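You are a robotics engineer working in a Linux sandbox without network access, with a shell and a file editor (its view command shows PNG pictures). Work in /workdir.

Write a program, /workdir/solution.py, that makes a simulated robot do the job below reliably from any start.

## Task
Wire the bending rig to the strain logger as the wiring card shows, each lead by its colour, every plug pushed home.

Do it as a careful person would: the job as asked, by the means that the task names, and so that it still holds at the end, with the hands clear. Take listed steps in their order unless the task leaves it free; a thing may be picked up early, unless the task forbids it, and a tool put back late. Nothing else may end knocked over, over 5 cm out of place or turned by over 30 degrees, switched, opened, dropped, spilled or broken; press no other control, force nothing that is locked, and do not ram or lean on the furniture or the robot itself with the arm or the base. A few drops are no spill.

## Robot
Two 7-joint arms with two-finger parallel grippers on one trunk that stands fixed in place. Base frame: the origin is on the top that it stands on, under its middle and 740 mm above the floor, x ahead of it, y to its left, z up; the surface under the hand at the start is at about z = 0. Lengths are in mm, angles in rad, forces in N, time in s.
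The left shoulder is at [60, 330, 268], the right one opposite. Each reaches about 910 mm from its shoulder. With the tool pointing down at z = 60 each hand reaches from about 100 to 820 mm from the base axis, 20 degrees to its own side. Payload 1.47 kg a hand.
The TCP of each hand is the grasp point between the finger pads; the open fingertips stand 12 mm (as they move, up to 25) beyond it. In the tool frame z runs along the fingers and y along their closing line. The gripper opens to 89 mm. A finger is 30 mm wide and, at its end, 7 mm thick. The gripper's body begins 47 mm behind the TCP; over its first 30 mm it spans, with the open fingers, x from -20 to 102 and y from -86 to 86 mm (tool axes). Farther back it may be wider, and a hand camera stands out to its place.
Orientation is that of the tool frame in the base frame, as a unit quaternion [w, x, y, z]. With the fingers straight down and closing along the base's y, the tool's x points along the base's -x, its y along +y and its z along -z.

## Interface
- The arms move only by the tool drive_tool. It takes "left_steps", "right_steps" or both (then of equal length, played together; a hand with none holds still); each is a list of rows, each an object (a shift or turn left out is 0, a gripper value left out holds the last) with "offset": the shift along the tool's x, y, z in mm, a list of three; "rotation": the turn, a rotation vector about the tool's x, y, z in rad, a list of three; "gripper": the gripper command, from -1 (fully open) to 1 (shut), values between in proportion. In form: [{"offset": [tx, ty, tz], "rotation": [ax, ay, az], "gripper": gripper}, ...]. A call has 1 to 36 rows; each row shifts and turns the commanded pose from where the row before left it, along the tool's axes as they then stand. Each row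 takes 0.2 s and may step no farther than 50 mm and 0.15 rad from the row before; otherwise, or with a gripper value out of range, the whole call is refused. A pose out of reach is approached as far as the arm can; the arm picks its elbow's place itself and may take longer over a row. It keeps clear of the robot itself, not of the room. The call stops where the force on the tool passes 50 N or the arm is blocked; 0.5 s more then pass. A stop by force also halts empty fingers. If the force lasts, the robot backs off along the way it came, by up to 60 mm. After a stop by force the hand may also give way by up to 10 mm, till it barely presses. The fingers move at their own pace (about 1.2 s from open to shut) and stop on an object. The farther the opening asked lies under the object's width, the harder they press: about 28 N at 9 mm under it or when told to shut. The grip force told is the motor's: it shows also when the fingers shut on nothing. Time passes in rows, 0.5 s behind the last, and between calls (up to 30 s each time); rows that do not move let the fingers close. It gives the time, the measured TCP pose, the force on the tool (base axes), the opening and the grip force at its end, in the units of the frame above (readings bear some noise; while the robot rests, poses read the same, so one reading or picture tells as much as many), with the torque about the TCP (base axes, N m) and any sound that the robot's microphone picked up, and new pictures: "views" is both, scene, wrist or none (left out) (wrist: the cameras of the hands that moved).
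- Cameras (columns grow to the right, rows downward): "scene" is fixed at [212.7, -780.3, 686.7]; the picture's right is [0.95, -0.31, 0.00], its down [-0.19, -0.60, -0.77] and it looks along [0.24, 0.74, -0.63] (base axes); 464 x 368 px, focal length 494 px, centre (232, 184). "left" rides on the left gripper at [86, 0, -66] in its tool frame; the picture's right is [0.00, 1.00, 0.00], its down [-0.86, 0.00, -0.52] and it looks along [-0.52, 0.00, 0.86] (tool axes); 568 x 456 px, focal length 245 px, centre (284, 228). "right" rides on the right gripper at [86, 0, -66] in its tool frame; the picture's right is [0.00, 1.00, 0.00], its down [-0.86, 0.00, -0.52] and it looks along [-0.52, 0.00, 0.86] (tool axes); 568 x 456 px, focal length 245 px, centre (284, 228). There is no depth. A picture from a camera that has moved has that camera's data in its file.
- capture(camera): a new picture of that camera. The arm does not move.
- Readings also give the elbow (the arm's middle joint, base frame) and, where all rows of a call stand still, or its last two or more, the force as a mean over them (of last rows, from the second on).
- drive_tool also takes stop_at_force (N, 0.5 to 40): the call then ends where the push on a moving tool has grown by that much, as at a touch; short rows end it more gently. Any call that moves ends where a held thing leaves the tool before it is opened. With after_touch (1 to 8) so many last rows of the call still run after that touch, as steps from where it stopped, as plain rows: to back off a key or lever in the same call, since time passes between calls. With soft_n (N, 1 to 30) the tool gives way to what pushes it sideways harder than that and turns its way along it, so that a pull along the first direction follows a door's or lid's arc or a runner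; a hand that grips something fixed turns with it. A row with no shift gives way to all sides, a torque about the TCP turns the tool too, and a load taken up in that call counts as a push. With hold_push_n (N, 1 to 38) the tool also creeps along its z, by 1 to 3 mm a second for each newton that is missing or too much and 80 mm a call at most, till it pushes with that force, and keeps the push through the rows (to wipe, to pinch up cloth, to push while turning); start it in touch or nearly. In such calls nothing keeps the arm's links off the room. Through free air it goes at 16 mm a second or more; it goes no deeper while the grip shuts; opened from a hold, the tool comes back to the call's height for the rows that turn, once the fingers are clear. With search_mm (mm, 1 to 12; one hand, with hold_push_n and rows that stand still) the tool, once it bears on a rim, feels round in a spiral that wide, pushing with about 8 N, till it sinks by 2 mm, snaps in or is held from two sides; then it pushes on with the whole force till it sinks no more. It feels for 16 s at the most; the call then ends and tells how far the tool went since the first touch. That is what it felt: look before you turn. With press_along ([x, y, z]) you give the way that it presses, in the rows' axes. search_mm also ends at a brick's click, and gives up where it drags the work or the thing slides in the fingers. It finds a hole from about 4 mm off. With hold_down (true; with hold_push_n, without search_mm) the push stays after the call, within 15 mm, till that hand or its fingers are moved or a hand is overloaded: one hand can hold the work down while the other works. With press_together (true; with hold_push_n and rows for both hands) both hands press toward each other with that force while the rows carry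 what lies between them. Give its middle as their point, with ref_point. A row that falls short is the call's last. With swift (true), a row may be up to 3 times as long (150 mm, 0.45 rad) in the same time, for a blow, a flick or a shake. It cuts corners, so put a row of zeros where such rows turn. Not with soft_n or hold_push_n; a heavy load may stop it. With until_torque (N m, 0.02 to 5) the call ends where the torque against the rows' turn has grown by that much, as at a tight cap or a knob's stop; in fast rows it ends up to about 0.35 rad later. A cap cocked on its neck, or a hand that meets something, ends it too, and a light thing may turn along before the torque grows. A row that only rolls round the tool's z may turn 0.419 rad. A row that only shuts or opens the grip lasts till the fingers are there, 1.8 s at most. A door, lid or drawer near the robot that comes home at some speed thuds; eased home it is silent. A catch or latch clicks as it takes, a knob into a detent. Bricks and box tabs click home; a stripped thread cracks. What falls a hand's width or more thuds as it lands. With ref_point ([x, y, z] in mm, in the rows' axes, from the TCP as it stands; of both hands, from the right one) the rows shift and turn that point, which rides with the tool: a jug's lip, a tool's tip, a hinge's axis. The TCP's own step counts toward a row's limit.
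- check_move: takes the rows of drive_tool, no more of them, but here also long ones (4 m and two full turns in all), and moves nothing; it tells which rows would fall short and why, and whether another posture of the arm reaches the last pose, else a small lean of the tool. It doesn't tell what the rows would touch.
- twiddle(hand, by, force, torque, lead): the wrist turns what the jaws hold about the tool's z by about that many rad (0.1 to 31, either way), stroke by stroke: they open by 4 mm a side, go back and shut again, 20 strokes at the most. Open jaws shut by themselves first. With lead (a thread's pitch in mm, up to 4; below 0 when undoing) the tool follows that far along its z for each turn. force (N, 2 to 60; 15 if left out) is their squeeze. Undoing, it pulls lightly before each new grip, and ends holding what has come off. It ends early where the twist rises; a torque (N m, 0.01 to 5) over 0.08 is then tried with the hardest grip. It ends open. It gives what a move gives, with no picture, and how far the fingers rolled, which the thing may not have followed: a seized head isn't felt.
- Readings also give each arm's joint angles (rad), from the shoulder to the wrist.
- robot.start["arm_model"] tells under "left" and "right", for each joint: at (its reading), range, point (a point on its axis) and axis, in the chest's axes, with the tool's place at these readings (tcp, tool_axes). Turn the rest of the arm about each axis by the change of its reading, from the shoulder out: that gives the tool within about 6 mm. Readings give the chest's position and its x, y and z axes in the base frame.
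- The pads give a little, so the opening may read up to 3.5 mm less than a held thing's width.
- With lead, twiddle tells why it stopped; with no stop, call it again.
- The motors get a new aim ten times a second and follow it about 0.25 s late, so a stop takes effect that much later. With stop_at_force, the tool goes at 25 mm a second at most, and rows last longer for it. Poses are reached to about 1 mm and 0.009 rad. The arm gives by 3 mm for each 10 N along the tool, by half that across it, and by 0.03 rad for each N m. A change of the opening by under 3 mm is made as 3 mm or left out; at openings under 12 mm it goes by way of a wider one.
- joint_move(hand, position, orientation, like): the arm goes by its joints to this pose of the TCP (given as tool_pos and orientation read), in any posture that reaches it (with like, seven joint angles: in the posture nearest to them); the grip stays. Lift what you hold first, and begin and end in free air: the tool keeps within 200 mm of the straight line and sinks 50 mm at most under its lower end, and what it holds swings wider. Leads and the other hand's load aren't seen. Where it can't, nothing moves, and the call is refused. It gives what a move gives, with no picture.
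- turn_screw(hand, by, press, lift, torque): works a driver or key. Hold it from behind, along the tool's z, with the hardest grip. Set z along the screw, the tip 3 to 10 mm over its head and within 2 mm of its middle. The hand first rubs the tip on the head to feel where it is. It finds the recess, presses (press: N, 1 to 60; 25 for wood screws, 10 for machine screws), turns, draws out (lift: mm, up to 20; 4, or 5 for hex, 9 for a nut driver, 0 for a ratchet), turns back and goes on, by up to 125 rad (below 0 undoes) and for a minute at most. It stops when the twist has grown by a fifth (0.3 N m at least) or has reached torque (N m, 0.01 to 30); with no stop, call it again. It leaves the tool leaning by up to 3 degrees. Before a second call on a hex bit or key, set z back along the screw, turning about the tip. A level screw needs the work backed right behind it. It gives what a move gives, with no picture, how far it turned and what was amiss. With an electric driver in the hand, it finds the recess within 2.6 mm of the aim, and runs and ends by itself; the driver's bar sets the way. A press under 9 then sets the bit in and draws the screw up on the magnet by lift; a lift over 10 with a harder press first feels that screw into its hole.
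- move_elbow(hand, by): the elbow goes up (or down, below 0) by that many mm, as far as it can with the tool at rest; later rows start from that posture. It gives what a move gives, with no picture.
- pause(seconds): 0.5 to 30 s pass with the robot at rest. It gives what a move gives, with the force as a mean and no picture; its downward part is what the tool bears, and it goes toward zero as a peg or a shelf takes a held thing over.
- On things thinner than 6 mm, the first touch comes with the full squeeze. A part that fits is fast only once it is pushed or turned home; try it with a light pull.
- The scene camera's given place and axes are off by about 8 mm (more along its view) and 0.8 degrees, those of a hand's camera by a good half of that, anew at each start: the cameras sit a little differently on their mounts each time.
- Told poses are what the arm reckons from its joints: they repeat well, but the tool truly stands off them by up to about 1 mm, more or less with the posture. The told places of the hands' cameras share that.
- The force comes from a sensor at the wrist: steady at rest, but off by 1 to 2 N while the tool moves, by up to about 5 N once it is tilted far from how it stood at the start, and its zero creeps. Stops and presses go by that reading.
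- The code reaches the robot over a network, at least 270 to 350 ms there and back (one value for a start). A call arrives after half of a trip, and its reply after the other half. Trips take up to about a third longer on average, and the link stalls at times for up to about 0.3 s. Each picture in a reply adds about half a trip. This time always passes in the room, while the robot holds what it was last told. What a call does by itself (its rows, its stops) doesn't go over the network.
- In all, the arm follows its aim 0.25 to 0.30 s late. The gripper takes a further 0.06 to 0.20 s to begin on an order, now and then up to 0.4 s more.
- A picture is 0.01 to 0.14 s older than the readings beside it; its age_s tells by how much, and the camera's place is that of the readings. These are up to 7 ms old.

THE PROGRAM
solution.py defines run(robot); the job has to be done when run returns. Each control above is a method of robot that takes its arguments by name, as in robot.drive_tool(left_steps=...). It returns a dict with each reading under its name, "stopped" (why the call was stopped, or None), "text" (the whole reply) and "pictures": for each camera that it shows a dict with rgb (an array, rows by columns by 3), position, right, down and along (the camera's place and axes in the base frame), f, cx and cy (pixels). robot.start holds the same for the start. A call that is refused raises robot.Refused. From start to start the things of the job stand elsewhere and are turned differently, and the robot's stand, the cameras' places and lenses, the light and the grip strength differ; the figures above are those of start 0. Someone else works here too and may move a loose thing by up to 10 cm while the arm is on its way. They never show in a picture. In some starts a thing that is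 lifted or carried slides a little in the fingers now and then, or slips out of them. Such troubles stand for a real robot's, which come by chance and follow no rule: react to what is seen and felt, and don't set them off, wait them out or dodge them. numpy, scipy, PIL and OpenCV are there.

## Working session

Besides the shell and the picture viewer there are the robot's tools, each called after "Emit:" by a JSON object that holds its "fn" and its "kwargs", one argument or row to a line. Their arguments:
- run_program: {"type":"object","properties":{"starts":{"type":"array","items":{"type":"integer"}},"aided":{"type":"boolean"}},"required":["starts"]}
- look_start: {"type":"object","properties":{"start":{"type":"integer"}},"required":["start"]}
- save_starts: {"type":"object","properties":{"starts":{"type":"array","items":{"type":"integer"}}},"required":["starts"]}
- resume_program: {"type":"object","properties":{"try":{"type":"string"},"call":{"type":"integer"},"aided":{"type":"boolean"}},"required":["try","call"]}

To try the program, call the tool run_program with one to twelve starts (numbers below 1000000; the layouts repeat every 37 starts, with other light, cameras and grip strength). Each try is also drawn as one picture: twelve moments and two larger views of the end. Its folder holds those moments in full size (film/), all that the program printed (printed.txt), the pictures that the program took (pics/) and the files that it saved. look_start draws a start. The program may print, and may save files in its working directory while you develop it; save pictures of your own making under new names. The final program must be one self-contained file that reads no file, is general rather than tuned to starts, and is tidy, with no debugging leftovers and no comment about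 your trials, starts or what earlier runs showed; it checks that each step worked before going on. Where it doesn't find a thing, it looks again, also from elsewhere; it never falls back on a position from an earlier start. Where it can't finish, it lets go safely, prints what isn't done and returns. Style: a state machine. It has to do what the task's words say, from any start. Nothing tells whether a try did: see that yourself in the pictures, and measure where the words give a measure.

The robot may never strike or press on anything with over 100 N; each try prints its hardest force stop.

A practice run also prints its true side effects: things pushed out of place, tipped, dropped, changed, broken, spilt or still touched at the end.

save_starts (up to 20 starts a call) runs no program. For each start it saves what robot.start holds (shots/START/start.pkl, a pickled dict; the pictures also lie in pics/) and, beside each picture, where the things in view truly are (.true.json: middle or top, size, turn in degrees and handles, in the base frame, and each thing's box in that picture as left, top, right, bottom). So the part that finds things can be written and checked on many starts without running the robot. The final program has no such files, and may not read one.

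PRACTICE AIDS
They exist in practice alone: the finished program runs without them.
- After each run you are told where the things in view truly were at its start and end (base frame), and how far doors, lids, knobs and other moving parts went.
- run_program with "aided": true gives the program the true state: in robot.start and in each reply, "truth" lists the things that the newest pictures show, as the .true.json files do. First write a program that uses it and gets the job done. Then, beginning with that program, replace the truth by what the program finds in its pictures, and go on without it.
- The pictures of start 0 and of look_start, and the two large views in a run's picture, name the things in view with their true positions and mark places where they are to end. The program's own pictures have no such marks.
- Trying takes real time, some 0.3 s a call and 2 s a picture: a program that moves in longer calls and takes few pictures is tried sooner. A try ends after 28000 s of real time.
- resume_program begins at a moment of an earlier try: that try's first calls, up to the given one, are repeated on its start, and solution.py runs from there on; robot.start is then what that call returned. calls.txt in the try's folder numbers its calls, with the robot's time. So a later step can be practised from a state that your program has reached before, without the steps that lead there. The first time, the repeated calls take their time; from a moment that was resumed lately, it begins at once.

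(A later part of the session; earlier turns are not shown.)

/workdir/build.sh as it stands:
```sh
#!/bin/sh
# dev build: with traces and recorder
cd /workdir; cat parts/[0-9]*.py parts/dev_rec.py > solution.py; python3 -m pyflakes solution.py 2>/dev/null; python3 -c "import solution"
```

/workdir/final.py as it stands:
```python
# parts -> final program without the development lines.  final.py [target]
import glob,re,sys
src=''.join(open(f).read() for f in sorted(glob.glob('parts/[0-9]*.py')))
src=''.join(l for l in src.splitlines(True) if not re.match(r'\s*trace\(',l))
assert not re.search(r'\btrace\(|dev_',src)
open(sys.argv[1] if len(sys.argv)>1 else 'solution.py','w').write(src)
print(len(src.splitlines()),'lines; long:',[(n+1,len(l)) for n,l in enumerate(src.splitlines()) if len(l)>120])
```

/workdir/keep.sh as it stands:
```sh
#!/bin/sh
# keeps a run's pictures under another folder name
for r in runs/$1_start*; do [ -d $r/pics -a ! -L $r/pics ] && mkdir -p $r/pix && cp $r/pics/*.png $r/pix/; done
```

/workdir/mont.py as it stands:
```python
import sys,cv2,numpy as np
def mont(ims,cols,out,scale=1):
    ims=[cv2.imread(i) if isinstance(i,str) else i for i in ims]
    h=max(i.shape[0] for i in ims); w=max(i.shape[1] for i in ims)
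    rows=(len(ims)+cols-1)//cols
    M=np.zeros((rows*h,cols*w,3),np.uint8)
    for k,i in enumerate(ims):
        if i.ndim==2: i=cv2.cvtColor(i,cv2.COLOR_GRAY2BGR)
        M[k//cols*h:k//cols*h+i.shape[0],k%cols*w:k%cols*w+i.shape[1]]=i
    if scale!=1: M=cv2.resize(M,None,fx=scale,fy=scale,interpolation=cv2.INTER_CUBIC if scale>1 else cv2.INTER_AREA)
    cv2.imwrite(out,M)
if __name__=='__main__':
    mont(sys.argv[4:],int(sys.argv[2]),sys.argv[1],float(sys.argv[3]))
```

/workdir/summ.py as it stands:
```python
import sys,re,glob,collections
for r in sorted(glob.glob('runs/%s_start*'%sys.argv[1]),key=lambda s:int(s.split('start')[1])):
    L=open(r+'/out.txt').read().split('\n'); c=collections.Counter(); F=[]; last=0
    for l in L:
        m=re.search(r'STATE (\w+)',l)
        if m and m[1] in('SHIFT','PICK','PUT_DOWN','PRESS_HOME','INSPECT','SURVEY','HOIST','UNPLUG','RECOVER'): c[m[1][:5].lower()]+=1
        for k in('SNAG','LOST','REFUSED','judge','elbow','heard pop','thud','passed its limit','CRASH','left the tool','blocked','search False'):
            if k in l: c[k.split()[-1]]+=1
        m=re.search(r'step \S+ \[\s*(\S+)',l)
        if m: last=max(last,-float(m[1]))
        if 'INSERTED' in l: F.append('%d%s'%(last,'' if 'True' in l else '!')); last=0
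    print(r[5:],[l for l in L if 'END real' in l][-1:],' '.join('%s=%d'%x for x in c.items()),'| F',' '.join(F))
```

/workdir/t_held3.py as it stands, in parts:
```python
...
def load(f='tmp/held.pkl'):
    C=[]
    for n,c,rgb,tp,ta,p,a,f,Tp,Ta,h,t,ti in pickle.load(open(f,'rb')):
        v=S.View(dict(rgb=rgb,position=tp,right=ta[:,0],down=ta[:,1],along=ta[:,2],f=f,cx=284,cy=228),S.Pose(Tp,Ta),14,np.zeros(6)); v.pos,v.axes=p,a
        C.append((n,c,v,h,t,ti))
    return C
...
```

View /workdir/tmp/m.png

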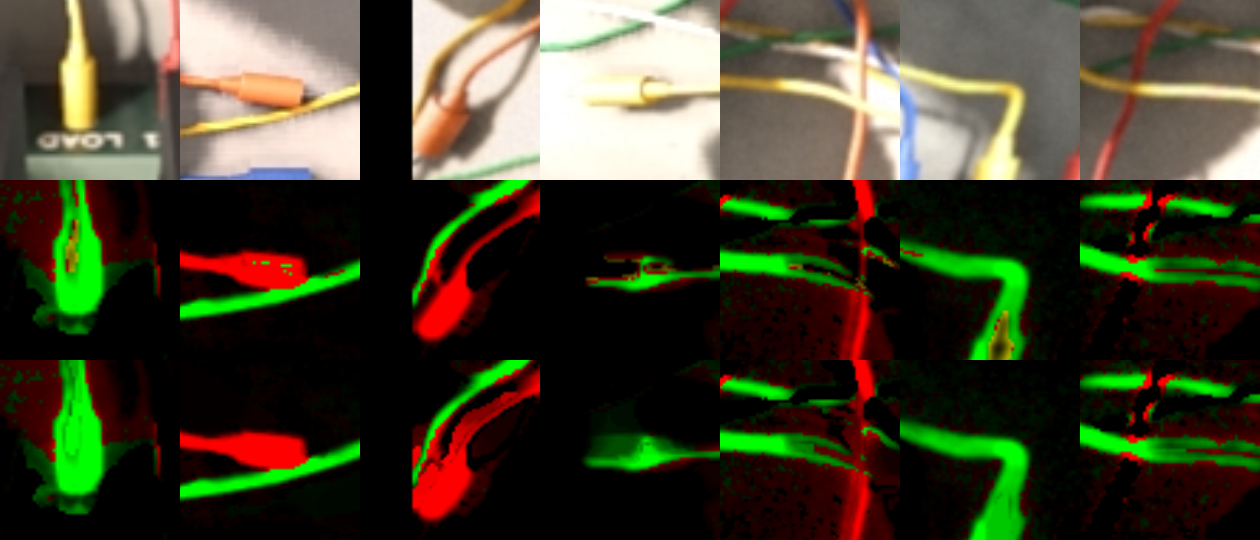

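```bash
cd /workdir && cat t_sock.py | head -60
```

```text
import os; os.environ['OMP_NUM_THREADS']=os.environ['OPENBLAS_NUM_THREADS']='1'
from dset import *
from multiprocessing import Pool
TRUE=dict(green=(0,1),red=(1,0),yellow=(2,3),blue=(3,2),white=(4,5),orange=(5,4))
def one(r):
    try: return one_(r)
    except Exception as e: print(r,repr(e)); return []
def one_(r):
    cv2.setNumThreads(1); txt=open(r+'/out.txt').read()
    if not os.path.exists(r+'/cal.pkl'): return []
    ins={(c,h):int(k) for k,c,h in re.findall(r'\[(\d+) \d+\] INSERTED (\w+) (\w+)',txt)}
    if 'UNPLUGGED' in txt: return []
    ks=[int(k) for k in re.findall(r'\[(\d+) \d+\] PIC (?:press|inspect)',txt)]
    for k in re.findall(r'\[(\d+) \d+\] judge',txt): ks+=[int(k),int(k)-2]
    I=dict(zip(S.HANDS,insts(r))); out=[]
    k1=int(re.search(r'\[(\d+) \d+\] STATE READ_CARD',txt)[1]); V=views(r,None,range(k1+1))
    for h,i in I.items(): i.labels=S.label_pictures([d['view'] for d in V if d['hand']==h and d['view'].opening<80],i)
    for d in views(r,None,set(ks)):
        h=d['hand']; i=I[h]; v=d['view']; n=S.HANDS.index(h)
        free=[TRUE[c][n] for c in TRUE if ins.get((c,h),1e9)>d['k']]
        if not (S.track(v,i,free) or S.relocate(v,i,free)): continue
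        for c in TRUE:
            e=S.End(c,i,TRUE[c][n],h); seat=e.seat()
            if abs((seat.centre-v.pos)@S.leftward(seat.yaw))>70: continue
            occ=e.socket not in free
            gaps, aside = (g.ravel() for g in np.meshgrid(np.arange(-3, 12, 0.25), np.arange(-1.5, 2, 0.5)))
            centres = seat.along(-gaps) + np.outer(aside, S.leftward(seat.yaw))
            m=S.rim_merit(v,centres,seat.axis); ce=centres[m.argmax()]
            ev=S.plug_evidence(v,c if occ else 'white',ce[None],seat.axis[None],1.2)[0]
            if not occ:
                for c2 in S.HUES:
                    e2=S.plug_evidence(v,c2,ce[None],seat.axis[None],1.2)[0]
                    if np.abs(e2[:8]).mean()>np.abs(ev[:8]).mean(): ev=e2; c=c2+'!'
            out.append((r[5:],d['k'],h,c,occ,m.max(),e.gap(ce),ev[:8].mean(),np.abs(ev[:8]).mean(),ev))
    return out
if __name__=='__main__':
    R=sum(Pool(2).map(one,sum((sorted(glob.glob('runs/'+a+'*')) for a in sys.argv[1:]),[])),[])
    pickle.dump(R,open('tmp/sock.pkl','wb'))
    np.set_printoptions(precision=2)
    for name,f in (('empty',lambda e:not e[4]),('white',lambda e:e[4] and e[3]=='white'),('other',lambda e:e[4] and e[3]!='white')):
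        A=np.array([e[5:9] for e in R if f(e)]); print(name,len(A))
        for j,l in ((0,'rim'),(2,'ev'),(3,'abs')): print('  ',l,np.percentile(A[:,j],[0,1,5,50,95,99,100]))
    for e in sorted([e for e in R if e[4]],key=lambda e:e[8])[:14]+sorted([e for e in R if not e[4]],key=lambda e:-e[8])[:8]: print(e[:5],np.array(e[5:9]),e[9])
```

```bash
cd /workdir && time python3 t_sock.py 033 034 035 037 | head -12; python3 - <<'E'
import pickle,numpy as np
R=pickle.load(open('/workdir/tmp/sock.pkl','rb'))
f=lambda e:e[7]>.3 or e[5]+e[8]>.78
print(len(R),'missed',[(e[:4],round(e[5],2),round(e[7],2),round(e[8],2)) for e in R if e[4] and not f(e)],'false',[e[:4] for e in R if not e[4] and f(e)])
for c in('yellow','orange'): print(c,np.percentile([e[7] for e in R if e[3]==c],[0,1,5,50]).round(2))
E
./build.sh; python3 final.py tmp/f.py; python3 lint.py tmp/f.py
```

```text
empty 56
   rim [0.28 0.29 0.29 0.32 0.37 0.38 0.38]
   ev [-0.01 -0.    0.    0.08  0.13  0.15  0.15]
   abs [0.2  0.2  0.2  0.25 0.3  0.31 0.32]
white 109
   rim [0.29 0.4  0.42 0.5  0.62 0.65 0.66]
   ev [0.05 0.06 0.27 0.73 0.83 0.84 0.84]
   abs [0.48 0.52 0.55 0.73 0.83 0.84 0.84]
other 514
   rim [0.38 0.4  0.44 0.55 0.65 0.69 0.72]
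   ev [0.56 0.59 0.63 0.77 0.82 0.83 0.84]
   abs [0.56 0.61 0.64 0.77 0.82 0.83 0.84]
679 missed [] false []
yellow [0.02 0.07 0.69 0.79]
orange [-0.    0.01  0.08  0.8 ]
2124 lines; long: []
undefined {}
unused []
unknown attr set()
real	0m38.072s
user	1m10.288s
sys	0m3.115s
```

Emit:
{"fn": "run_program", "kwargs": {
  "starts": [74013,45,8057,8054,8011,8017,8026,8051,8058,7445,7422,7524]
}}

```text
start 74013: the program ran to its end; ended at 2112 s after 1014 calls; force stops 0; side effects: none; picture: runs/042_start74013/film.png
truly, at the start (base frame, mm): green lead middle [237.0, -133.0, 3.0]; green plug middle [243.0, 132.0, 7.0], turned -1.0 degrees; green plug middle [232.0, -398.0, 7.0], turned -2.0 degrees; red lead middle [148.0, 38.0, 5.0]; red plug middle [224.0, 292.0, 7.0], turned -17.0 degrees; yellow lead middle [318.0, -154.0, 3.0]; yellow plug middle [301.0, 111.0, 7.0], turned -176.0 degrees; yellow plug middle [337.0, -418.0, 7.0], turned 4.0 degrees; blue lead middle [217.0, -47.0, 3.0]; blue plug middle [220.0, 217.0, 7.0], turned -3.0 degrees; blue plug middle [213.0, -312.0, 7.0], turned 179.0 degrees; white lead middle [272.0, -22.0, 3.0]; white plug middle [283.0, 243.0, 7.0], turned 178.0 degrees; white plug middle [260.0, -286.0, 7.0], turned 178.0 degrees; orange lead middle [168.0, -107.0, 5.0]; orange plug middle [148.0, -371.0, 7.0], turned 180.0 degrees
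truly, at the end (base frame, mm): green lead middle [240.0, 21.0, 17.0]; green plug middle [319.0, 223.0, 40.0], turned 92.0 degrees; green plug middle [351.0, -140.0, 40.0], turned 99.0 degrees; red lead middle [211.0, 38.0, 21.0]; red plug middle [321.0, 180.0, 40.0], turned -84.0 degrees; red plug middle [351.0, -97.0, 40.0], turned -92.0 degrees; yellow lead middle [245.0, -33.0, 17.0]; yellow plug middle [323.0, 136.0, 40.0], turned -69.0 degrees; yellow plug middle [350.0, -228.0, 40.0], turned 112.0 degrees; blue lead middle [234.0, -44.0, 16.0]; blue plug middle [326.0, 92.0, 40.0], turned -86.0 degrees; blue plug middle [349.0, -184.0, 40.0], turned -92.0 degrees; white lead middle [249.0, -121.0, 16.0]; white plug middle [328.0, 48.0, 40.0], turned -87.0 degrees; white plug middle [347.0, -316.0, 40.0], turned -95.0 degrees; orange lead middle [260.0, -120.0, 22.0]

start 45: the program ran to its end; ended at 2298 s after 1118 calls; force stops 0; side effects: none; picture: runs/042_start45/film.png
truly, at the start (base frame, mm): green lead middle [288.0, -160.0, 3.0]; green plug middle [342.0, 98.0, 7.0], turned 178.0 degrees; green plug middle [229.0, -417.0, 7.0], turned -13.0 degrees; red lead middle [252.0, 53.0, 3.0]; red plug middle [297.0, 314.0, 7.0], turned -10.0 degrees; red plug middle [207.0, -208.0, 7.0], turned -11.0 degrees; yellow lead middle [397.0, -176.0, 3.0]; yellow plug middle [429.0, 85.0, 7.0], turned -177.0 degrees; yellow plug middle [359.0, -436.0, 7.0], turned -179.0 degrees; blue lead middle [309.0, -56.0, 5.0]; blue plug middle [298.0, 206.0, 7.0], turned -8.0 degrees; blue plug middle [297.0, -318.0, 7.0], turned 173.0 degrees; white lead middle [379.0, 6.0, 3.0]; white plug middle [391.0, 268.0, 7.0], turned 179.0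 degrees; white plug middle [430.0, -246.0, 7.0], turned -146.0 degrees; orange lead middle [301.0, 39.0, 3.0]
truly, at the end (base frame, mm): green lead middle [364.0, 34.0, 20.0]; green plug middle [467.0, 228.0, 40.0], turned -89.0 degrees; green plug middle [454.0, -144.0, 40.0], turned -89.0 degrees; red lead middle [339.0, 40.0, 16.0]; red plug middle [465.0, 185.0, 40.0], turned 84.0 degrees; red plug middle [451.0, -100.0, 40.0], turned -105.0 degrees; yellow lead middle [367.0, -42.0, 15.0]; yellow plug middle [464.0, 141.0, 40.0], turned 82.0 degrees; yellow plug middle [459.0, -232.0, 40.0], turned 100.0 degrees; blue lead middle [341.0, -58.0, 17.0]; blue plug middle [463.0, 97.0, 40.0], turned -90.0 degrees; blue plug middle [456.0, -188.0, 40.0], turned -90.0 degrees; white lead middle [366.0, -138.0, 31.0]; white plug middle [461.0, 53.0, 40.0], turned -92.0 degrees; white plug middle [463.0, -319.0, 41.0], turned -89.0 degrees; orange lead middle [360.0, -101.0, 19.0]

start 8057: the program ran to its end; ended at 1377 s after 722 calls; force stops 0; side effects: none; picture: runs/042_start8057/film.png
truly, at the start (base frame, mm): green lead middle [347.0, -63.0, 3.0]; green plug middle [339.0, 202.0, 7.0], turned 178.0 degrees; green plug middle [365.0, -327.0, 7.0], turned 4.0 degrees; red lead middle [184.0, 17.0, 3.0]; red plug middle [154.0, 280.0, 7.0], turned 6.0 degrees; red plug middle [215.0, -246.0, 7.0], turned 6.0 degrees; yellow lead middle [396.0, 33.0, 3.0]; yellow plug middle [396.0, 298.0, 7.0], turned -180.0 degrees; yellow plug middle [397.0, -232.0, 7.0], turned 0.0 degrees; blue lead middle [318.0, 62.0, 3.0]; blue plug middle [330.0, 327.0, 7.0], turned -3.0 degrees; blue plug middle [302.0, -202.0, 7.0], turned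 177.0 degrees; white lead middle [420.0, 136.0, 3.0]; white plug middle [418.0, 401.0, 7.0], turned -179.0 degrees; white plug middle [430.0, -128.0, 7.0], turned -176.0 degrees; orange lead middle [260.0, 109.0, 3.0]
truly, at the end (base frame, mm): green lead middle [337.0, 137.0, 22.0]; green plug middle [436.0, 320.0, 40.0], turned 85.0 degrees; green plug middle [447.0, -38.0, 40.0], turned 88.0 degrees; red lead middle [317.0, 144.0, 20.0]; red plug middle [431.0, 277.0, 40.0], turned 83.0 degrees; red plug middle [449.0, 6.0, 41.0], turned -80.0 degrees; yellow lead middle [336.0, 54.0, 16.0]; yellow plug middle [427.0, 233.0, 40.0], turned 83.0 degrees; yellow plug middle [444.0, -126.0, 40.0], turned 90.0 degrees; blue lead middle [327.0, 83.0, 17.0]; blue plug middle [422.0, 189.0, 40.0], turned -93.0 degrees; blue plug middle [446.0, -82.0, 40.0], turned -96.0 degrees; white lead middle [330.0, -28.0, 15.0]; white plug middle [417.0, 146.0, 40.0], turned 82.0 degrees; white plug middle [442.0, -214.0, 40.0], turned 94.0 degrees; orange lead middle [305.0, -33.0, 16.0]

start 8054: the program ran to its end; ended at 2909 s after 1317 calls; force stops 0; side effects: none; picture: runs/042_start8054/film.png
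truly, at the start (base frame, mm): green lead middle [379.0, -109.0, 4.0]; green plug middle [430.0, 150.0, 7.0], turned -5.0 degrees; green plug middle [311.0, -364.0, 7.0], turned 170.0 degrees; red lead middle [173.0, -9.0, 3.0]; red plug middle [182.0, 256.0, 7.0], turned -2.0 degrees; red plug middle [165.0, -273.0, 7.0], turned -3.0 degrees; yellow lead middle [409.0, 3.0, 3.0]; yellow plug middle [417.0, 267.0, 7.0], turned 178.0 degrees; yellow plug middle [397.0, -261.0, 7.0], turned -4.0 degrees; blue lead middle [318.0, 9.0, 3.0]; blue plug middle [327.0, 274.0, 7.0], turned -2.0 degrees; blue plug middle [307.0, -256.0, 7.0], turned 178.0 degrees; white lead middle [364.0, -14.0, 4.0]; white plug middle [364.0, 250.0, 7.0], turned 180.0 degrees; white plug middle [377.0, -277.0, 7.0], turned -2.0 degrees; orange lead middle [249.0, 5.0, 3.0]
truly, at the end (base frame, mm): green lead middle [367.0, 54.0, 15.0]; green plug middle [469.0, 256.0, 40.0], turned 86.0 degrees; green plug middle [434.0, -105.0, 40.0], turned -100.0 degrees; red lead middle [333.0, 79.0, 18.0]; red plug middle [473.0, 212.0, 40.0], turned 91.0 degrees; red plug middle [437.0, -61.0, 40.0], turned 90.0 degrees; yellow lead middle [356.0, -30.0, 32.0]; yellow plug middle [474.0, 168.0, 40.0], turned 93.0 degrees; yellow plug middle [427.0, -193.0, 40.0], turned -95.0 degrees; blue lead middle [340.0, -9.0, 16.0]; blue plug middle [477.0, 124.0, 40.0], turned -84.0 degrees; blue plug middle [431.0, -148.0, 40.0], turned -114.0 degrees; white lead middle [355.0, -75.0, 16.0]; white plug middle [478.0, 80.0, 40.0], turned -82.0 degrees; white plug middle [419.0, -280.0, 40.0], turned -97.0 degrees; orange lead middle [329.0, -86.0, 18.0]

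start 8011: the program ran to its end; ended at 1446 s after 740 calls; force stops 0; side effects: none; picture: runs/042_start8011/film.png
truly, at the start (base frame, mm): green lead middle [412.0, -68.0, 3.0]; green plug middle [441.0, 195.0, 7.0], turned -6.0 degrees; green plug middle [376.0, -330.0, 7.0], turned 175.0 degrees; red lead middle [169.0, -17.0, 3.0]; red plug middle [142.0, 247.0, 7.0], turned 6.0 degrees; red plug middle [196.0, -281.0, 7.0], turned 5.0 degrees; yellow lead middle [404.0, 57.0, 5.0]; yellow plug middle [410.0, 318.0, 7.0], turned -15.0 degrees; yellow plug middle [403.0, -207.0, 7.0], turned -177.0 degrees; blue lead middle [231.0, -43.0, 3.0]; blue plug middle [202.0, 221.0, 7.0], turned 6.0 degrees; blue plug middle [257.0, -307.0, 7.0], turned -174.0 degrees; white lead middle [403.0, 129.0, 3.0]; white plug middle [456.0, 388.0, 7.0], turned 173.0 degrees; white plug middle [363.0, -131.0, 7.0], turned -9.0 degrees; orange lead middle [270.0, 55.0, 3.0]
truly, at the end (base frame, mm): green lead middle [349.0, 120.0, 16.0]; green plug middle [457.0, 307.0, 40.0], turned 92.0 degrees; green plug middle [442.0, -51.0, 40.0], turned 86.0 degrees; red lead middle [327.0, 133.0, 18.0]; red plug middle [458.0, 263.0, 40.0], turned 92.0 degrees; red plug middle [446.0, -7.0, 40.0], turned -8.0 degrees; yellow lead middle [346.0, 53.0, 20.0]; yellow plug middle [460.0, 219.0, 40.0], turned 93.0 degrees; yellow plug middle [435.0, -139.0, 40.0], turned 84.0 degrees; blue lead middle [325.0, 44.0, 18.0]; blue plug middle [461.0, 175.0, 40.0], turned 68.0 degrees; blue plug middle [439.0, -95.0, 40.0], turned -101.0 degrees; white lead middle [341.0, -40.0, 19.0]; white plug middle [463.0, 131.0, 40.0], turned -88.0 degrees; white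 plug middle [428.0, -227.0, 40.0], turned -94.0 degrees; orange lead middle [323.0, -39.0, 18.0]

start 8017: the program ran to its end; ended at 1137 s after 557 calls; force stops 0; side effects: none; picture: runs/042_start8017/film.png
truly, at the start (base frame, mm): green lead middle [379.0, -109.0, 4.0]; green plug middle [430.0, 150.0, 7.0], turned -5.0 degrees; green plug middle [311.0, -364.0, 7.0], turned 170.0 degrees; red lead middle [173.0, -9.0, 3.0]; red plug middle [182.0, 256.0, 7.0], turned -2.0 degrees; red plug middle [165.0, -273.0, 7.0], turned -3.0 degrees; yellow lead middle [409.0, 3.0, 3.0]; yellow plug middle [417.0, 267.0, 7.0], turned 178.0 degrees; yellow plug middle [397.0, -261.0, 7.0], turned -4.0 degrees; blue lead middle [318.0, 9.0, 3.0]; blue plug middle [327.0, 274.0, 7.0], turned -2.0 degrees; blue plug middle [307.0, -256.0, 7.0], turned 178.0 degrees; white lead middle [364.0, -14.0, 4.0]; white plug middle [364.0, 250.0, 7.0], turned 180.0 degrees; white plug middle [377.0, -277.0, 7.0], turned -2.0 degrees; orange lead middle [249.0, 5.0, 3.0]
truly, at the end (base frame, mm): green lead middle [358.0, 63.0, 16.0]; green plug middle [470.0, 256.0, 40.0], turned -60.0 degrees; green plug middle [434.0, -104.0, 40.0], turned 96.0 degrees; red lead middle [330.0, 84.0, 18.0]; red plug middle [472.0, 212.0, 40.0], turned 90.0 degrees; red plug middle [437.0, -61.0, 40.0], turned 85.0 degrees; yellow lead middle [350.0, -6.0, 17.0]; yellow plug middle [475.0, 169.0, 40.0], turned -87.0 degrees; yellow plug middle [427.0, -192.0, 40.0], turned -95.0 degrees; blue lead middle [342.0, -8.0, 18.0]; blue plug middle [477.0, 125.0, 40.0], turned 87.0 degrees; blue plug middle [430.0, -148.0, 40.0], turned -100.0 degrees; white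 lead middle [350.0, -79.0, 20.0]; white plug middle [478.0, 80.0, 40.0], turned 104.0 degrees; white plug middle [419.0, -279.0, 40.0], turned -86.0 degrees; orange lead middle [328.0, -85.0, 20.0]

start 8026: the program ran to its end; ended at 1130 s after 566 calls; force stops 0; side effects: none; picture: runs/042_start8026/film.png
truly, at the start (base frame, mm): green lead middle [294.0, -19.0, 3.0]; green plug middle [339.0, 242.0, 7.0], turned 175.0 degrees; green plug middle [257.0, -281.0, 7.0], turned -9.0 degrees; red lead middle [168.0, 10.0, 3.0]; red plug middle [219.0, 270.0, 7.0], turned -11.0 degrees; red plug middle [118.0, -250.0, 7.0], turned -12.0 degrees; yellow lead middle [416.0, 50.0, 3.0]; yellow plug middle [399.0, 314.0, 7.0], turned -176.0 degrees; yellow plug middle [434.0, -215.0, 7.0], turned 4.0 degrees; blue lead middle [331.0, 64.0, 5.0]; blue plug middle [312.0, 325.0, 7.0], turned 4.0 degrees; blue plug middle [307.0, -198.0, 7.0], turned 175.0 degrees; white lead middle [382.0, 181.0, 3.0]; white plug middle [388.0, 446.0, 7.0], turned 179.0 degrees; white plug middle [375.0, -84.0, 7.0], turned 179.0 degrees; orange lead middle [250.0, 156.0, 3.0]
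truly, at the end (base frame, mm): green lead middle [333.0, 173.0, 20.0]; green plug middle [422.0, 367.0, 40.0], turned -79.0 degrees; green plug middle [455.0, 11.0, 40.0], turned -92.0 degrees; red lead middle [316.0, 178.0, 20.0]; red plug middle [426.0, 324.0, 40.0], turned 98.0 degrees; red plug middle [453.0, 55.0, 40.0], turned 91.0 degrees; yellow lead middle [342.0, 93.0, 16.0]; yellow plug middle [431.0, 280.0, 40.0], turned 91.0 degrees; yellow plug middle [458.0, -77.0, 40.0], turned -131.0 degrees; blue lead middle [331.0, 115.0, 18.0]; blue plug middle [436.0, 236.0, 40.0], turned -84.0 degrees; blue plug middle [457.0, -33.0, 40.0], turned -88.0 degrees; white lead middle [347.0, 12.0, 18.0]; white plug middle [439.0, 192.0, 40.0], turned 91.0 degrees; white plug middle [463.0, -165.0, 40.0], turned 99.0 degrees; orange lead middle [327.0, 8.0, 19.0]

start 8051: the program ran to its end; ended at 1133 s after 586 calls; force stops 0; side effects: none; picture: runs/042_start8051/film.png
truly, at the start (base frame, mm): green lead middle [336.0, 20.0, 3.0]; green plug middle [336.0, 285.0, 7.0], turned 0.0 degrees; green plug middle [335.0, -245.0, 7.0], turned -1.0 degrees; red lead middle [287.0, 128.0, 3.0]; red plug middle [349.0, 386.0, 7.0], turned 167.0 degrees; red plug middle [244.0, -132.0, 7.0], turned -5.0 degrees; yellow lead middle [399.0, 0.0, 3.0]; yellow plug middle [400.0, 265.0, 7.0], turned -180.0 degrees; yellow plug middle [400.0, -265.0, 7.0], turned 0.0 degrees; blue lead middle [304.0, -71.0, 3.0]; blue plug middle [309.0, 194.0, 7.0], turned -2.0 degrees; blue plug middle [297.0, -336.0, 7.0], turned 179.0 degrees; white lead middle [367.0, 8.0, 3.0]; white plug middle [366.0, 273.0, 7.0], turned -180.0 degrees; white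 plug middle [366.0, -257.0, 7.0], turned -180.0 degrees; orange lead middle [206.0, -19.0, 3.0]
truly, at the end (base frame, mm): green lead middle [324.0, 74.0, 17.0]; green plug middle [414.0, 273.0, 40.0], turned 91.0 degrees; green plug middle [427.0, -91.0, 40.0], turned 111.0 degrees; red lead middle [298.0, 87.0, 18.0]; red plug middle [416.0, 229.0, 40.0], turned 89.0 degrees; red plug middle [428.0, -47.0, 40.0], turned -98.0 degrees; yellow lead middle [324.0, -3.0, 16.0]; yellow plug middle [418.0, 185.0, 40.0], turned 83.0 degrees; yellow plug middle [425.0, -179.0, 40.0], turned 94.0 degrees; blue lead middle [308.0, -1.0, 18.0]; blue plug middle [419.0, 141.0, 40.0], turned -84.0 degrees; blue plug middle [426.0, -135.0, 40.0], turned -93.0 degrees; white lead middle [325.0, -76.0, 15.0]; white plug middle [421.0, 97.0, 40.0], turned -86.0 degrees; white plug middle [425.0, -267.0, 40.0], turned -94.0 degrees; orange lead middle [300.0, -87.0, 19.0]

start 8058: the program ran to its end; ended at 1440 s after 718 calls; force stops 0; side effects: none; picture: runs/042_start8058/film.png
truly, at the start (base frame, mm): green lead middle [332.0, -12.0, 3.0]; green plug middle [332.0, 253.0, 7.0], turned 0.0 degrees; green plug middle [332.0, -277.0, 7.0], turned -1.0 degrees; red lead middle [185.0, 34.0, 3.0]; red plug middle [207.0, 298.0, 7.0], turned -5.0 degrees; red plug middle [165.0, -230.0, 7.0], turned 177.0 degrees; yellow lead middle [441.0, -50.0, 3.0]; yellow plug middle [446.0, 215.0, 7.0], turned 178.0 degrees; yellow plug middle [433.0, -315.0, 7.0], turned -10.0 degrees; blue lead middle [244.0, -84.0, 4.0]; blue plug middle [303.0, 174.0, 7.0], turned -13.0 degrees; blue plug middle [185.0, -342.0, 7.0], turned 172.0 degrees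; white lead middle [423.0, 19.0, 3.0]; white plug middle [428.0, 284.0, 7.0], turned -1.0 degrees; white plug middle [404.0, -245.0, 7.0], turned 175.0 degrees; orange lead middle [151.0, -74.0, 5.0]
truly, at the end (base frame, mm): green lead middle [353.0, 88.0, 20.0]; green plug middle [464.0, 272.0, 40.0], turned 88.0 degrees; green plug middle [439.0, -98.0, 40.0], turned 102.0 degrees; red lead middle [330.0, 88.0, 17.0]; red plug middle [463.0, 228.0, 40.0], turned 89.0 degrees; red plug middle [437.0, -54.0, 40.0], turned 93.0 degrees; yellow lead middle [356.0, 4.0, 16.0]; yellow plug middle [464.0, 184.0, 40.0], turned 89.0 degrees; yellow plug middle [441.0, -186.0, 40.0], turned 93.0 degrees; blue lead middle [331.0, -2.0, 16.0]; blue plug middle [465.0, 140.0, 40.0], turned -87.0 degrees; blue plug middle [440.0, -142.0, 40.0], turned -90.0 degrees; white lead middle [356.0, -87.0, 16.0]; white plug middle [465.0, 96.0, 40.0], turned 75.0 degrees; white plug middle [442.0, -274.0, 40.0], turned 95.0 degrees; orange lead middle [331.0, -85.0, 19.0]

start 7445: the program ran to its end; ended at 1291 s after 681 calls; force stops 0; side effects: none; picture: runs/042_start7445/film.png
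truly, at the start (base frame, mm): green lead middle [288.0, -159.0, 3.0]; green plug middle [342.0, 98.0, 7.0], turned 178.0 degrees; green plug middle [229.0, -417.0, 7.0], turned -13.0 degrees; red lead middle [252.0, 53.0, 3.0]; red plug middle [297.0, 314.0, 7.0], turned -10.0 degrees; red plug middle [207.0, -208.0, 7.0], turned -11.0 degrees; yellow lead middle [397.0, -176.0, 3.0]; yellow plug middle [429.0, 85.0, 7.0], turned -177.0 degrees; yellow plug middle [359.0, -436.0, 7.0], turned -179.0 degrees; blue lead middle [309.0, -56.0, 5.0]; blue plug middle [298.0, 206.0, 7.0], turned -8.0 degrees; blue plug middle [297.0, -318.0, 7.0], turned 173.0 degrees; white lead middle [379.0, 6.0, 3.0]; white plug middle [391.0, 268.0, 7.0], turned 179.0 degrees; white plug middle [430.0, -246.0, 7.0], turned -146.0 degrees; orange lead middle [301.0, 39.0, 3.0]
truly, at the end (base frame, mm): green lead middle [361.0, 45.0, 19.0]; green plug middle [468.0, 229.0, 40.0], turned 81.0 degrees; green plug middle [453.0, -141.0, 40.0], turned -111.0 degrees; red lead middle [338.0, 45.0, 18.0]; red plug middle [466.0, 185.0, 40.0], turned -114.0 degrees; red plug middle [451.0, -98.0, 40.0], turned -90.0 degrees; yellow lead middle [364.0, -41.0, 16.0]; yellow plug middle [465.0, 141.0, 40.0], turned 71.0 degrees; yellow plug middle [456.0, -229.0, 40.0], turned 98.0 degrees; blue lead middle [342.0, -51.0, 17.0]; blue plug middle [462.0, 97.0, 40.0], turned -91.0 degrees; blue plug middle [455.0, -186.0, 40.0], turned -90.0 degrees; white lead middle [364.0, -133.0, 17.0]; white plug middle [461.0, 53.0, 40.0], turned -93.0 degrees; white plug middle [460.0, -317.0, 40.0], turned -87.0 degrees; orange lead middle [341.0, -136.0, 16.0]

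start 7422: the program ran to its end; ended at 1195 s after 629 calls; force stops 0; side effects: none; picture: runs/042_start7422/film.png
truly, at the start (base frame, mm): green lead middle [336.0, 20.0, 3.0]; green plug middle [336.0, 285.0, 7.0], turned 0.0 degrees; green plug middle [335.0, -245.0, 7.0], turned -1.0 degrees; red lead middle [287.0, 128.0, 3.0]; red plug middle [349.0, 386.0, 7.0], turned 167.0 degrees; red plug middle [244.0, -132.0, 7.0], turned -5.0 degrees; yellow lead middle [399.0, 0.0, 3.0]; yellow plug middle [400.0, 265.0, 7.0], turned -180.0 degrees; yellow plug middle [400.0, -265.0, 7.0], turned 0.0 degrees; blue lead middle [304.0, -71.0, 3.0]; blue plug middle [309.0, 194.0, 7.0], turned -2.0 degrees; blue plug middle [297.0, -336.0, 7.0], turned 179.0 degrees; white lead middle [367.0, 8.0, 3.0]; white plug middle [366.0, 273.0, 7.0], turned -180.0 degrees; white plug middle [366.0, -257.0, 7.0], turned -180.0 degrees; orange lead middle [206.0, -19.0, 3.0]
truly, at the end (base frame, mm): green lead middle [322.0, 74.0, 17.0]; green plug middle [413.0, 273.0, 40.0], turned 85.0 degrees; green plug middle [426.0, -91.0, 40.0], turned -154.0 degrees; red lead middle [298.0, 86.0, 18.0]; red plug middle [416.0, 229.0, 40.0], turned 91.0 degrees; red plug middle [427.0, -47.0, 40.0], turned -118.0 degrees; yellow lead middle [323.0, -2.0, 17.0]; yellow plug middle [418.0, 185.0, 40.0], turned 91.0 degrees; yellow plug middle [425.0, -179.0, 40.0], turned 91.0 degrees; blue lead middle [308.0, -1.0, 19.0]; blue plug middle [420.0, 141.0, 40.0], turned 92.0 degrees; blue plug middle [426.0, -135.0, 40.0], turned 91.0 degrees; white lead middle [325.0, -75.0, 16.0]; white plug middle [422.0, 97.0, 40.0], turned 92.0 degrees; white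 plug middle [425.0, -267.0, 40.0], turned 89.0 degrees; orange lead middle [299.0, -87.0, 20.0]

start 7524: the program ran to its end; ended at 2460 s after 1152 calls; force stops 0; side effects: none; picture: runs/042_start7524/film.png
truly, at the start (base frame, mm): green lead middle [237.0, -133.0, 3.0]; green plug middle [243.0, 132.0, 7.0], turned -1.0 degrees; green plug middle [232.0, -398.0, 7.0], turned -2.0 degrees; red plug middle [224.0, 292.0, 7.0], turned -17.0 degrees; yellow lead middle [318.0, -154.0, 3.0]; yellow plug middle [301.0, 111.0, 7.0], turned -176.0 degrees; yellow plug middle [337.0, -418.0, 7.0], turned 4.0 degrees; blue lead middle [217.0, -47.0, 3.0]; blue plug middle [220.0, 217.0, 7.0], turned -3.0 degrees; blue plug middle [213.0, -312.0, 7.0], turned 179.0 degrees; white lead middle [272.0, -22.0, 3.0]; white plug middle [283.0, 243.0, 7.0], turned 178.0 degrees; white plug middle [260.0, -286.0, 7.0], turned 178.0 degrees; orange lead middle [168.0, -107.0, 5.0]; orange plug middle [148.0, -371.0, 7.0], turned 180.0 degrees; bending rig middle [388.0, 117.0, 90.0], turned -87.0 degrees
truly, at the end (base frame, mm): green lead middle [232.0, 35.0, 17.0]; green plug middle [319.0, 224.0, 40.0], turned 89.0 degrees; green plug middle [349.0, -139.0, 40.0], turned 90.0 degrees; red lead middle [215.0, 34.0, 17.0]; red plug middle [322.0, 180.0, 40.0], turned 92.0 degrees; red plug middle [351.0, -95.0, 40.0], turned 90.0 degrees; yellow lead middle [233.0, -54.0, 18.0]; yellow plug middle [324.0, 136.0, 40.0], turned 91.0 degrees; yellow plug middle [347.0, -227.0, 40.0], turned 90.0 degrees; blue lead middle [217.0, -62.0, 22.0]; blue plug middle [326.0, 92.0, 40.0], turned -88.0 degrees; blue plug middle [347.0, -183.0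, 40.0], turned -91.0 degrees; white lead middle [238.0, -122.0, 16.0]; white plug middle [328.0, 48.0, 40.0], turned 42.0 degrees; white plug middle [344.0, -315.0, 40.0], turned 92.0 degrees; orange lead middle [219.0, -127.0, 18.0]
```

```bash
cd /workdir; ls -d runs/03[89]_* runs/04* 2>/dev/null | tr '\n' ' '; ./keep.sh 042; echo; python3 summ.py 042; for r in runs/042_*; do echo "$r: $(grep -c . $r/printed.txt) $(grep -h 'Not done' $r/printed.txt $r/out.txt | head -2) $(grep -h 'second round' $r/out.txt)"; done; cat chk.py chk2.py
```

```text
runs/042_start45 runs/042_start74013 runs/042_start7422 runs/042_start7445 runs/042_start7524 runs/042_start8011 runs/042_start8017 runs/042_start8026 runs/042_start8051 runs/042_start8054 runs/042_start8057 runs/042_start8058 
042_start45 ['[1118 2298] END real 4740 cpu 273'] surve=31 elbow=10 shift=21 pick=9 hoist=1 press=2 inspe=1 | F 12 8 13 12 13 15 20 14 14 15 17! 22!
042_start7422 ['[629 1195] END real 2246 cpu 103'] surve=16 shift=9 pick=6 elbow=1 press=1 inspe=1 | F 17 22 15 24 14 12 20 20 7 22! 14 12
042_start7445 ['[681 1291] END real 2406 cpu 100'] surve=16 shift=8 pick=7 put_d=1 press=3 elbow=3 inspe=1 | F 22! 22 10 12 22! 14 22! 16 16 21 14 12
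042_start7524 ['[1152 2460] END real 4947 cpu 271'] surve=36 elbow=17 shift=24 pick=8 press=3 hoist=2 inspe=1 | F 21 8 8 8 10 22! 26! 18 16! 16 12 13
042_start8011 ['[740 1446] END real 2709 cpu 126'] surve=20 shift=13 elbow=5 pick=6 press=2 inspe=1 | F 26! 13 21 16 13 13 10 16 13 19 14 18!
042_start8017 ['[557 1137] END real 2118 cpu 83'] surve=14 shift=6 pick=7 hoist=1 inspe=1 | F 18 18 12 20 16 13 10 11 14 14 9 15
042_start8026 ['[566 1129] END real 1996 cpu 80'] surve=14 elbow=4 shift=7 pick=6 inspe=1 | F 13 14 13 20 20 12 14 11 12 16 9 14
042_start8051 ['[586 1133] END real 2137 cpu 92'] surve=15 elbow=1 shift=8 pick=6 inspe=1 | F 9 14 21 10 17 14 12 18 21 19 13 9
042_start8054 ['[1317 2909] END real 6119 cpu 241'] surve=47 shift=33 pick=12 put_d=1 elbow=22 press=1 hoist=3 inspe=2 | F 16 21 10 15 19 11 16 21 11 22! 30 7
042_start8057 ['[722 1376] END real 2501 cpu 114'] surve=19 shift=11 pick=7 put_d=1 elbow=2 press=1 inspe=1 | F 7 14 19 15 19 20 17 10 11 21 18 24!
042_start8058 ['[718 1440] END real 2475 cpu 105'] surve=19 shift=12 pick=6 elbow=6 tool=1 press=1 inspe=1 | F 17 24 17 14 18 11 17 17 22! 19 21 14
042_start74013 ['[1014 2112] END real 4357 cpu 180'] surve=26 elbow=24 shift=18 pick=6 press=5 inspe=1 | F 16 18 24! 15 23! 18! 21 17 22! 11 18! 10
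runs/042_start45: 0  [1117 2295] second round []
runs/042_start74013: 0  [1013 2108] second round []
runs/042_start7422: 0  [628 1192] second round []
runs/042_start7445: 0  [680 1288] second round []
runs/042_start7524: 0  [1151 2457] second round []
runs/042_start8011: 0  [739 1443] second round []
runs/042_start8017: 0  [556 1134] second round []
runs/042_start8026: 0  [565 1126] second round []
runs/042_start8051: 0  [585 1130] second round []
runs/042_start8054: 0  [1086 2366] second round [('yellow', 'left'), ('yellow', 'right')]
runs/042_start8057: 0  [721 1373] second round []
runs/042_start8058: 0  [717 1436] second round []
import cv2,glob,numpy as np,sys
from mont import mont
def pics(s): return sorted(glob.glob(f'runs/036_start{s}/pix/*.png'),key=lambda f:int(f.split('/')[-1].split('_')[0]))
ims=[]
for s in range(27,37):
    f=[p for p in pics(s) if 'scene' in p][0]; im=cv2.imread(f)[20:300,200:464]; im=cv2.resize(im,None,fx=1.3,fy=1.3,interpolation=cv2.INTER_CUBIC); cv2.putText(im,str(s),(4,20),0,.7,(0,255,255),2); ims.append(im)
mont(ims,5,'tmp/cards.png',1)
for n,group in enumerate(((27,28,29,30),(31,32,33),(34,35,36))):
    ims=[]
    for s in group:
        for f in pics(s)[-4:]:
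            im=(255*(cv2.imread(f)/255)**.75).astype(np.uint8)[150:270,174:394][::-1,::-1]; im=cv2.resize(im,None,fx=2,fy=2,interpolation=cv2.INTER_CUBIC); cv2.putText(im,f'{s} '+f.split('/')[-1][:-4],(4,234),0,.55,(0,255,255),2); ims.append(im)
    mont(ims,4,f'tmp/seat{n}.png',1)
import cv2,glob,json,numpy as np
from mont import mont
def pics(s): return sorted(glob.glob(f'runs/036_start{s}/pics/*.png'),key=lambda f:int(f.split('/')[-1].split('_')[0]))
ims=[]
for s in (27,28,33,35):
    c=[p for p in pics(s)[:30] if 'right' in p]
    f=max(c,key=lambda p:json.load(open(p[:-3]+'json'))['along'][2]); im=cv2.imread(f)[0:330,60:508]; cv2.putText(im,str(s),(4,20),0,.7,(0,255,255),2); ims.append(im)
mont(ims,4,'tmp/cards.png',1)
ims=[]
for s in range(27,37):
    im=cv2.imread(sorted(glob.glob(f'runs/036_start{s}/film/*.png'))[-1]); im=cv2.resize(im,(350,278),interpolation=cv2.INTER_AREA); cv2.putText(im,str(s),(4,20),0,.7,(0,255,255),2); ims.append(im)
mont(ims,5,'tmp/ends.png',1)
```

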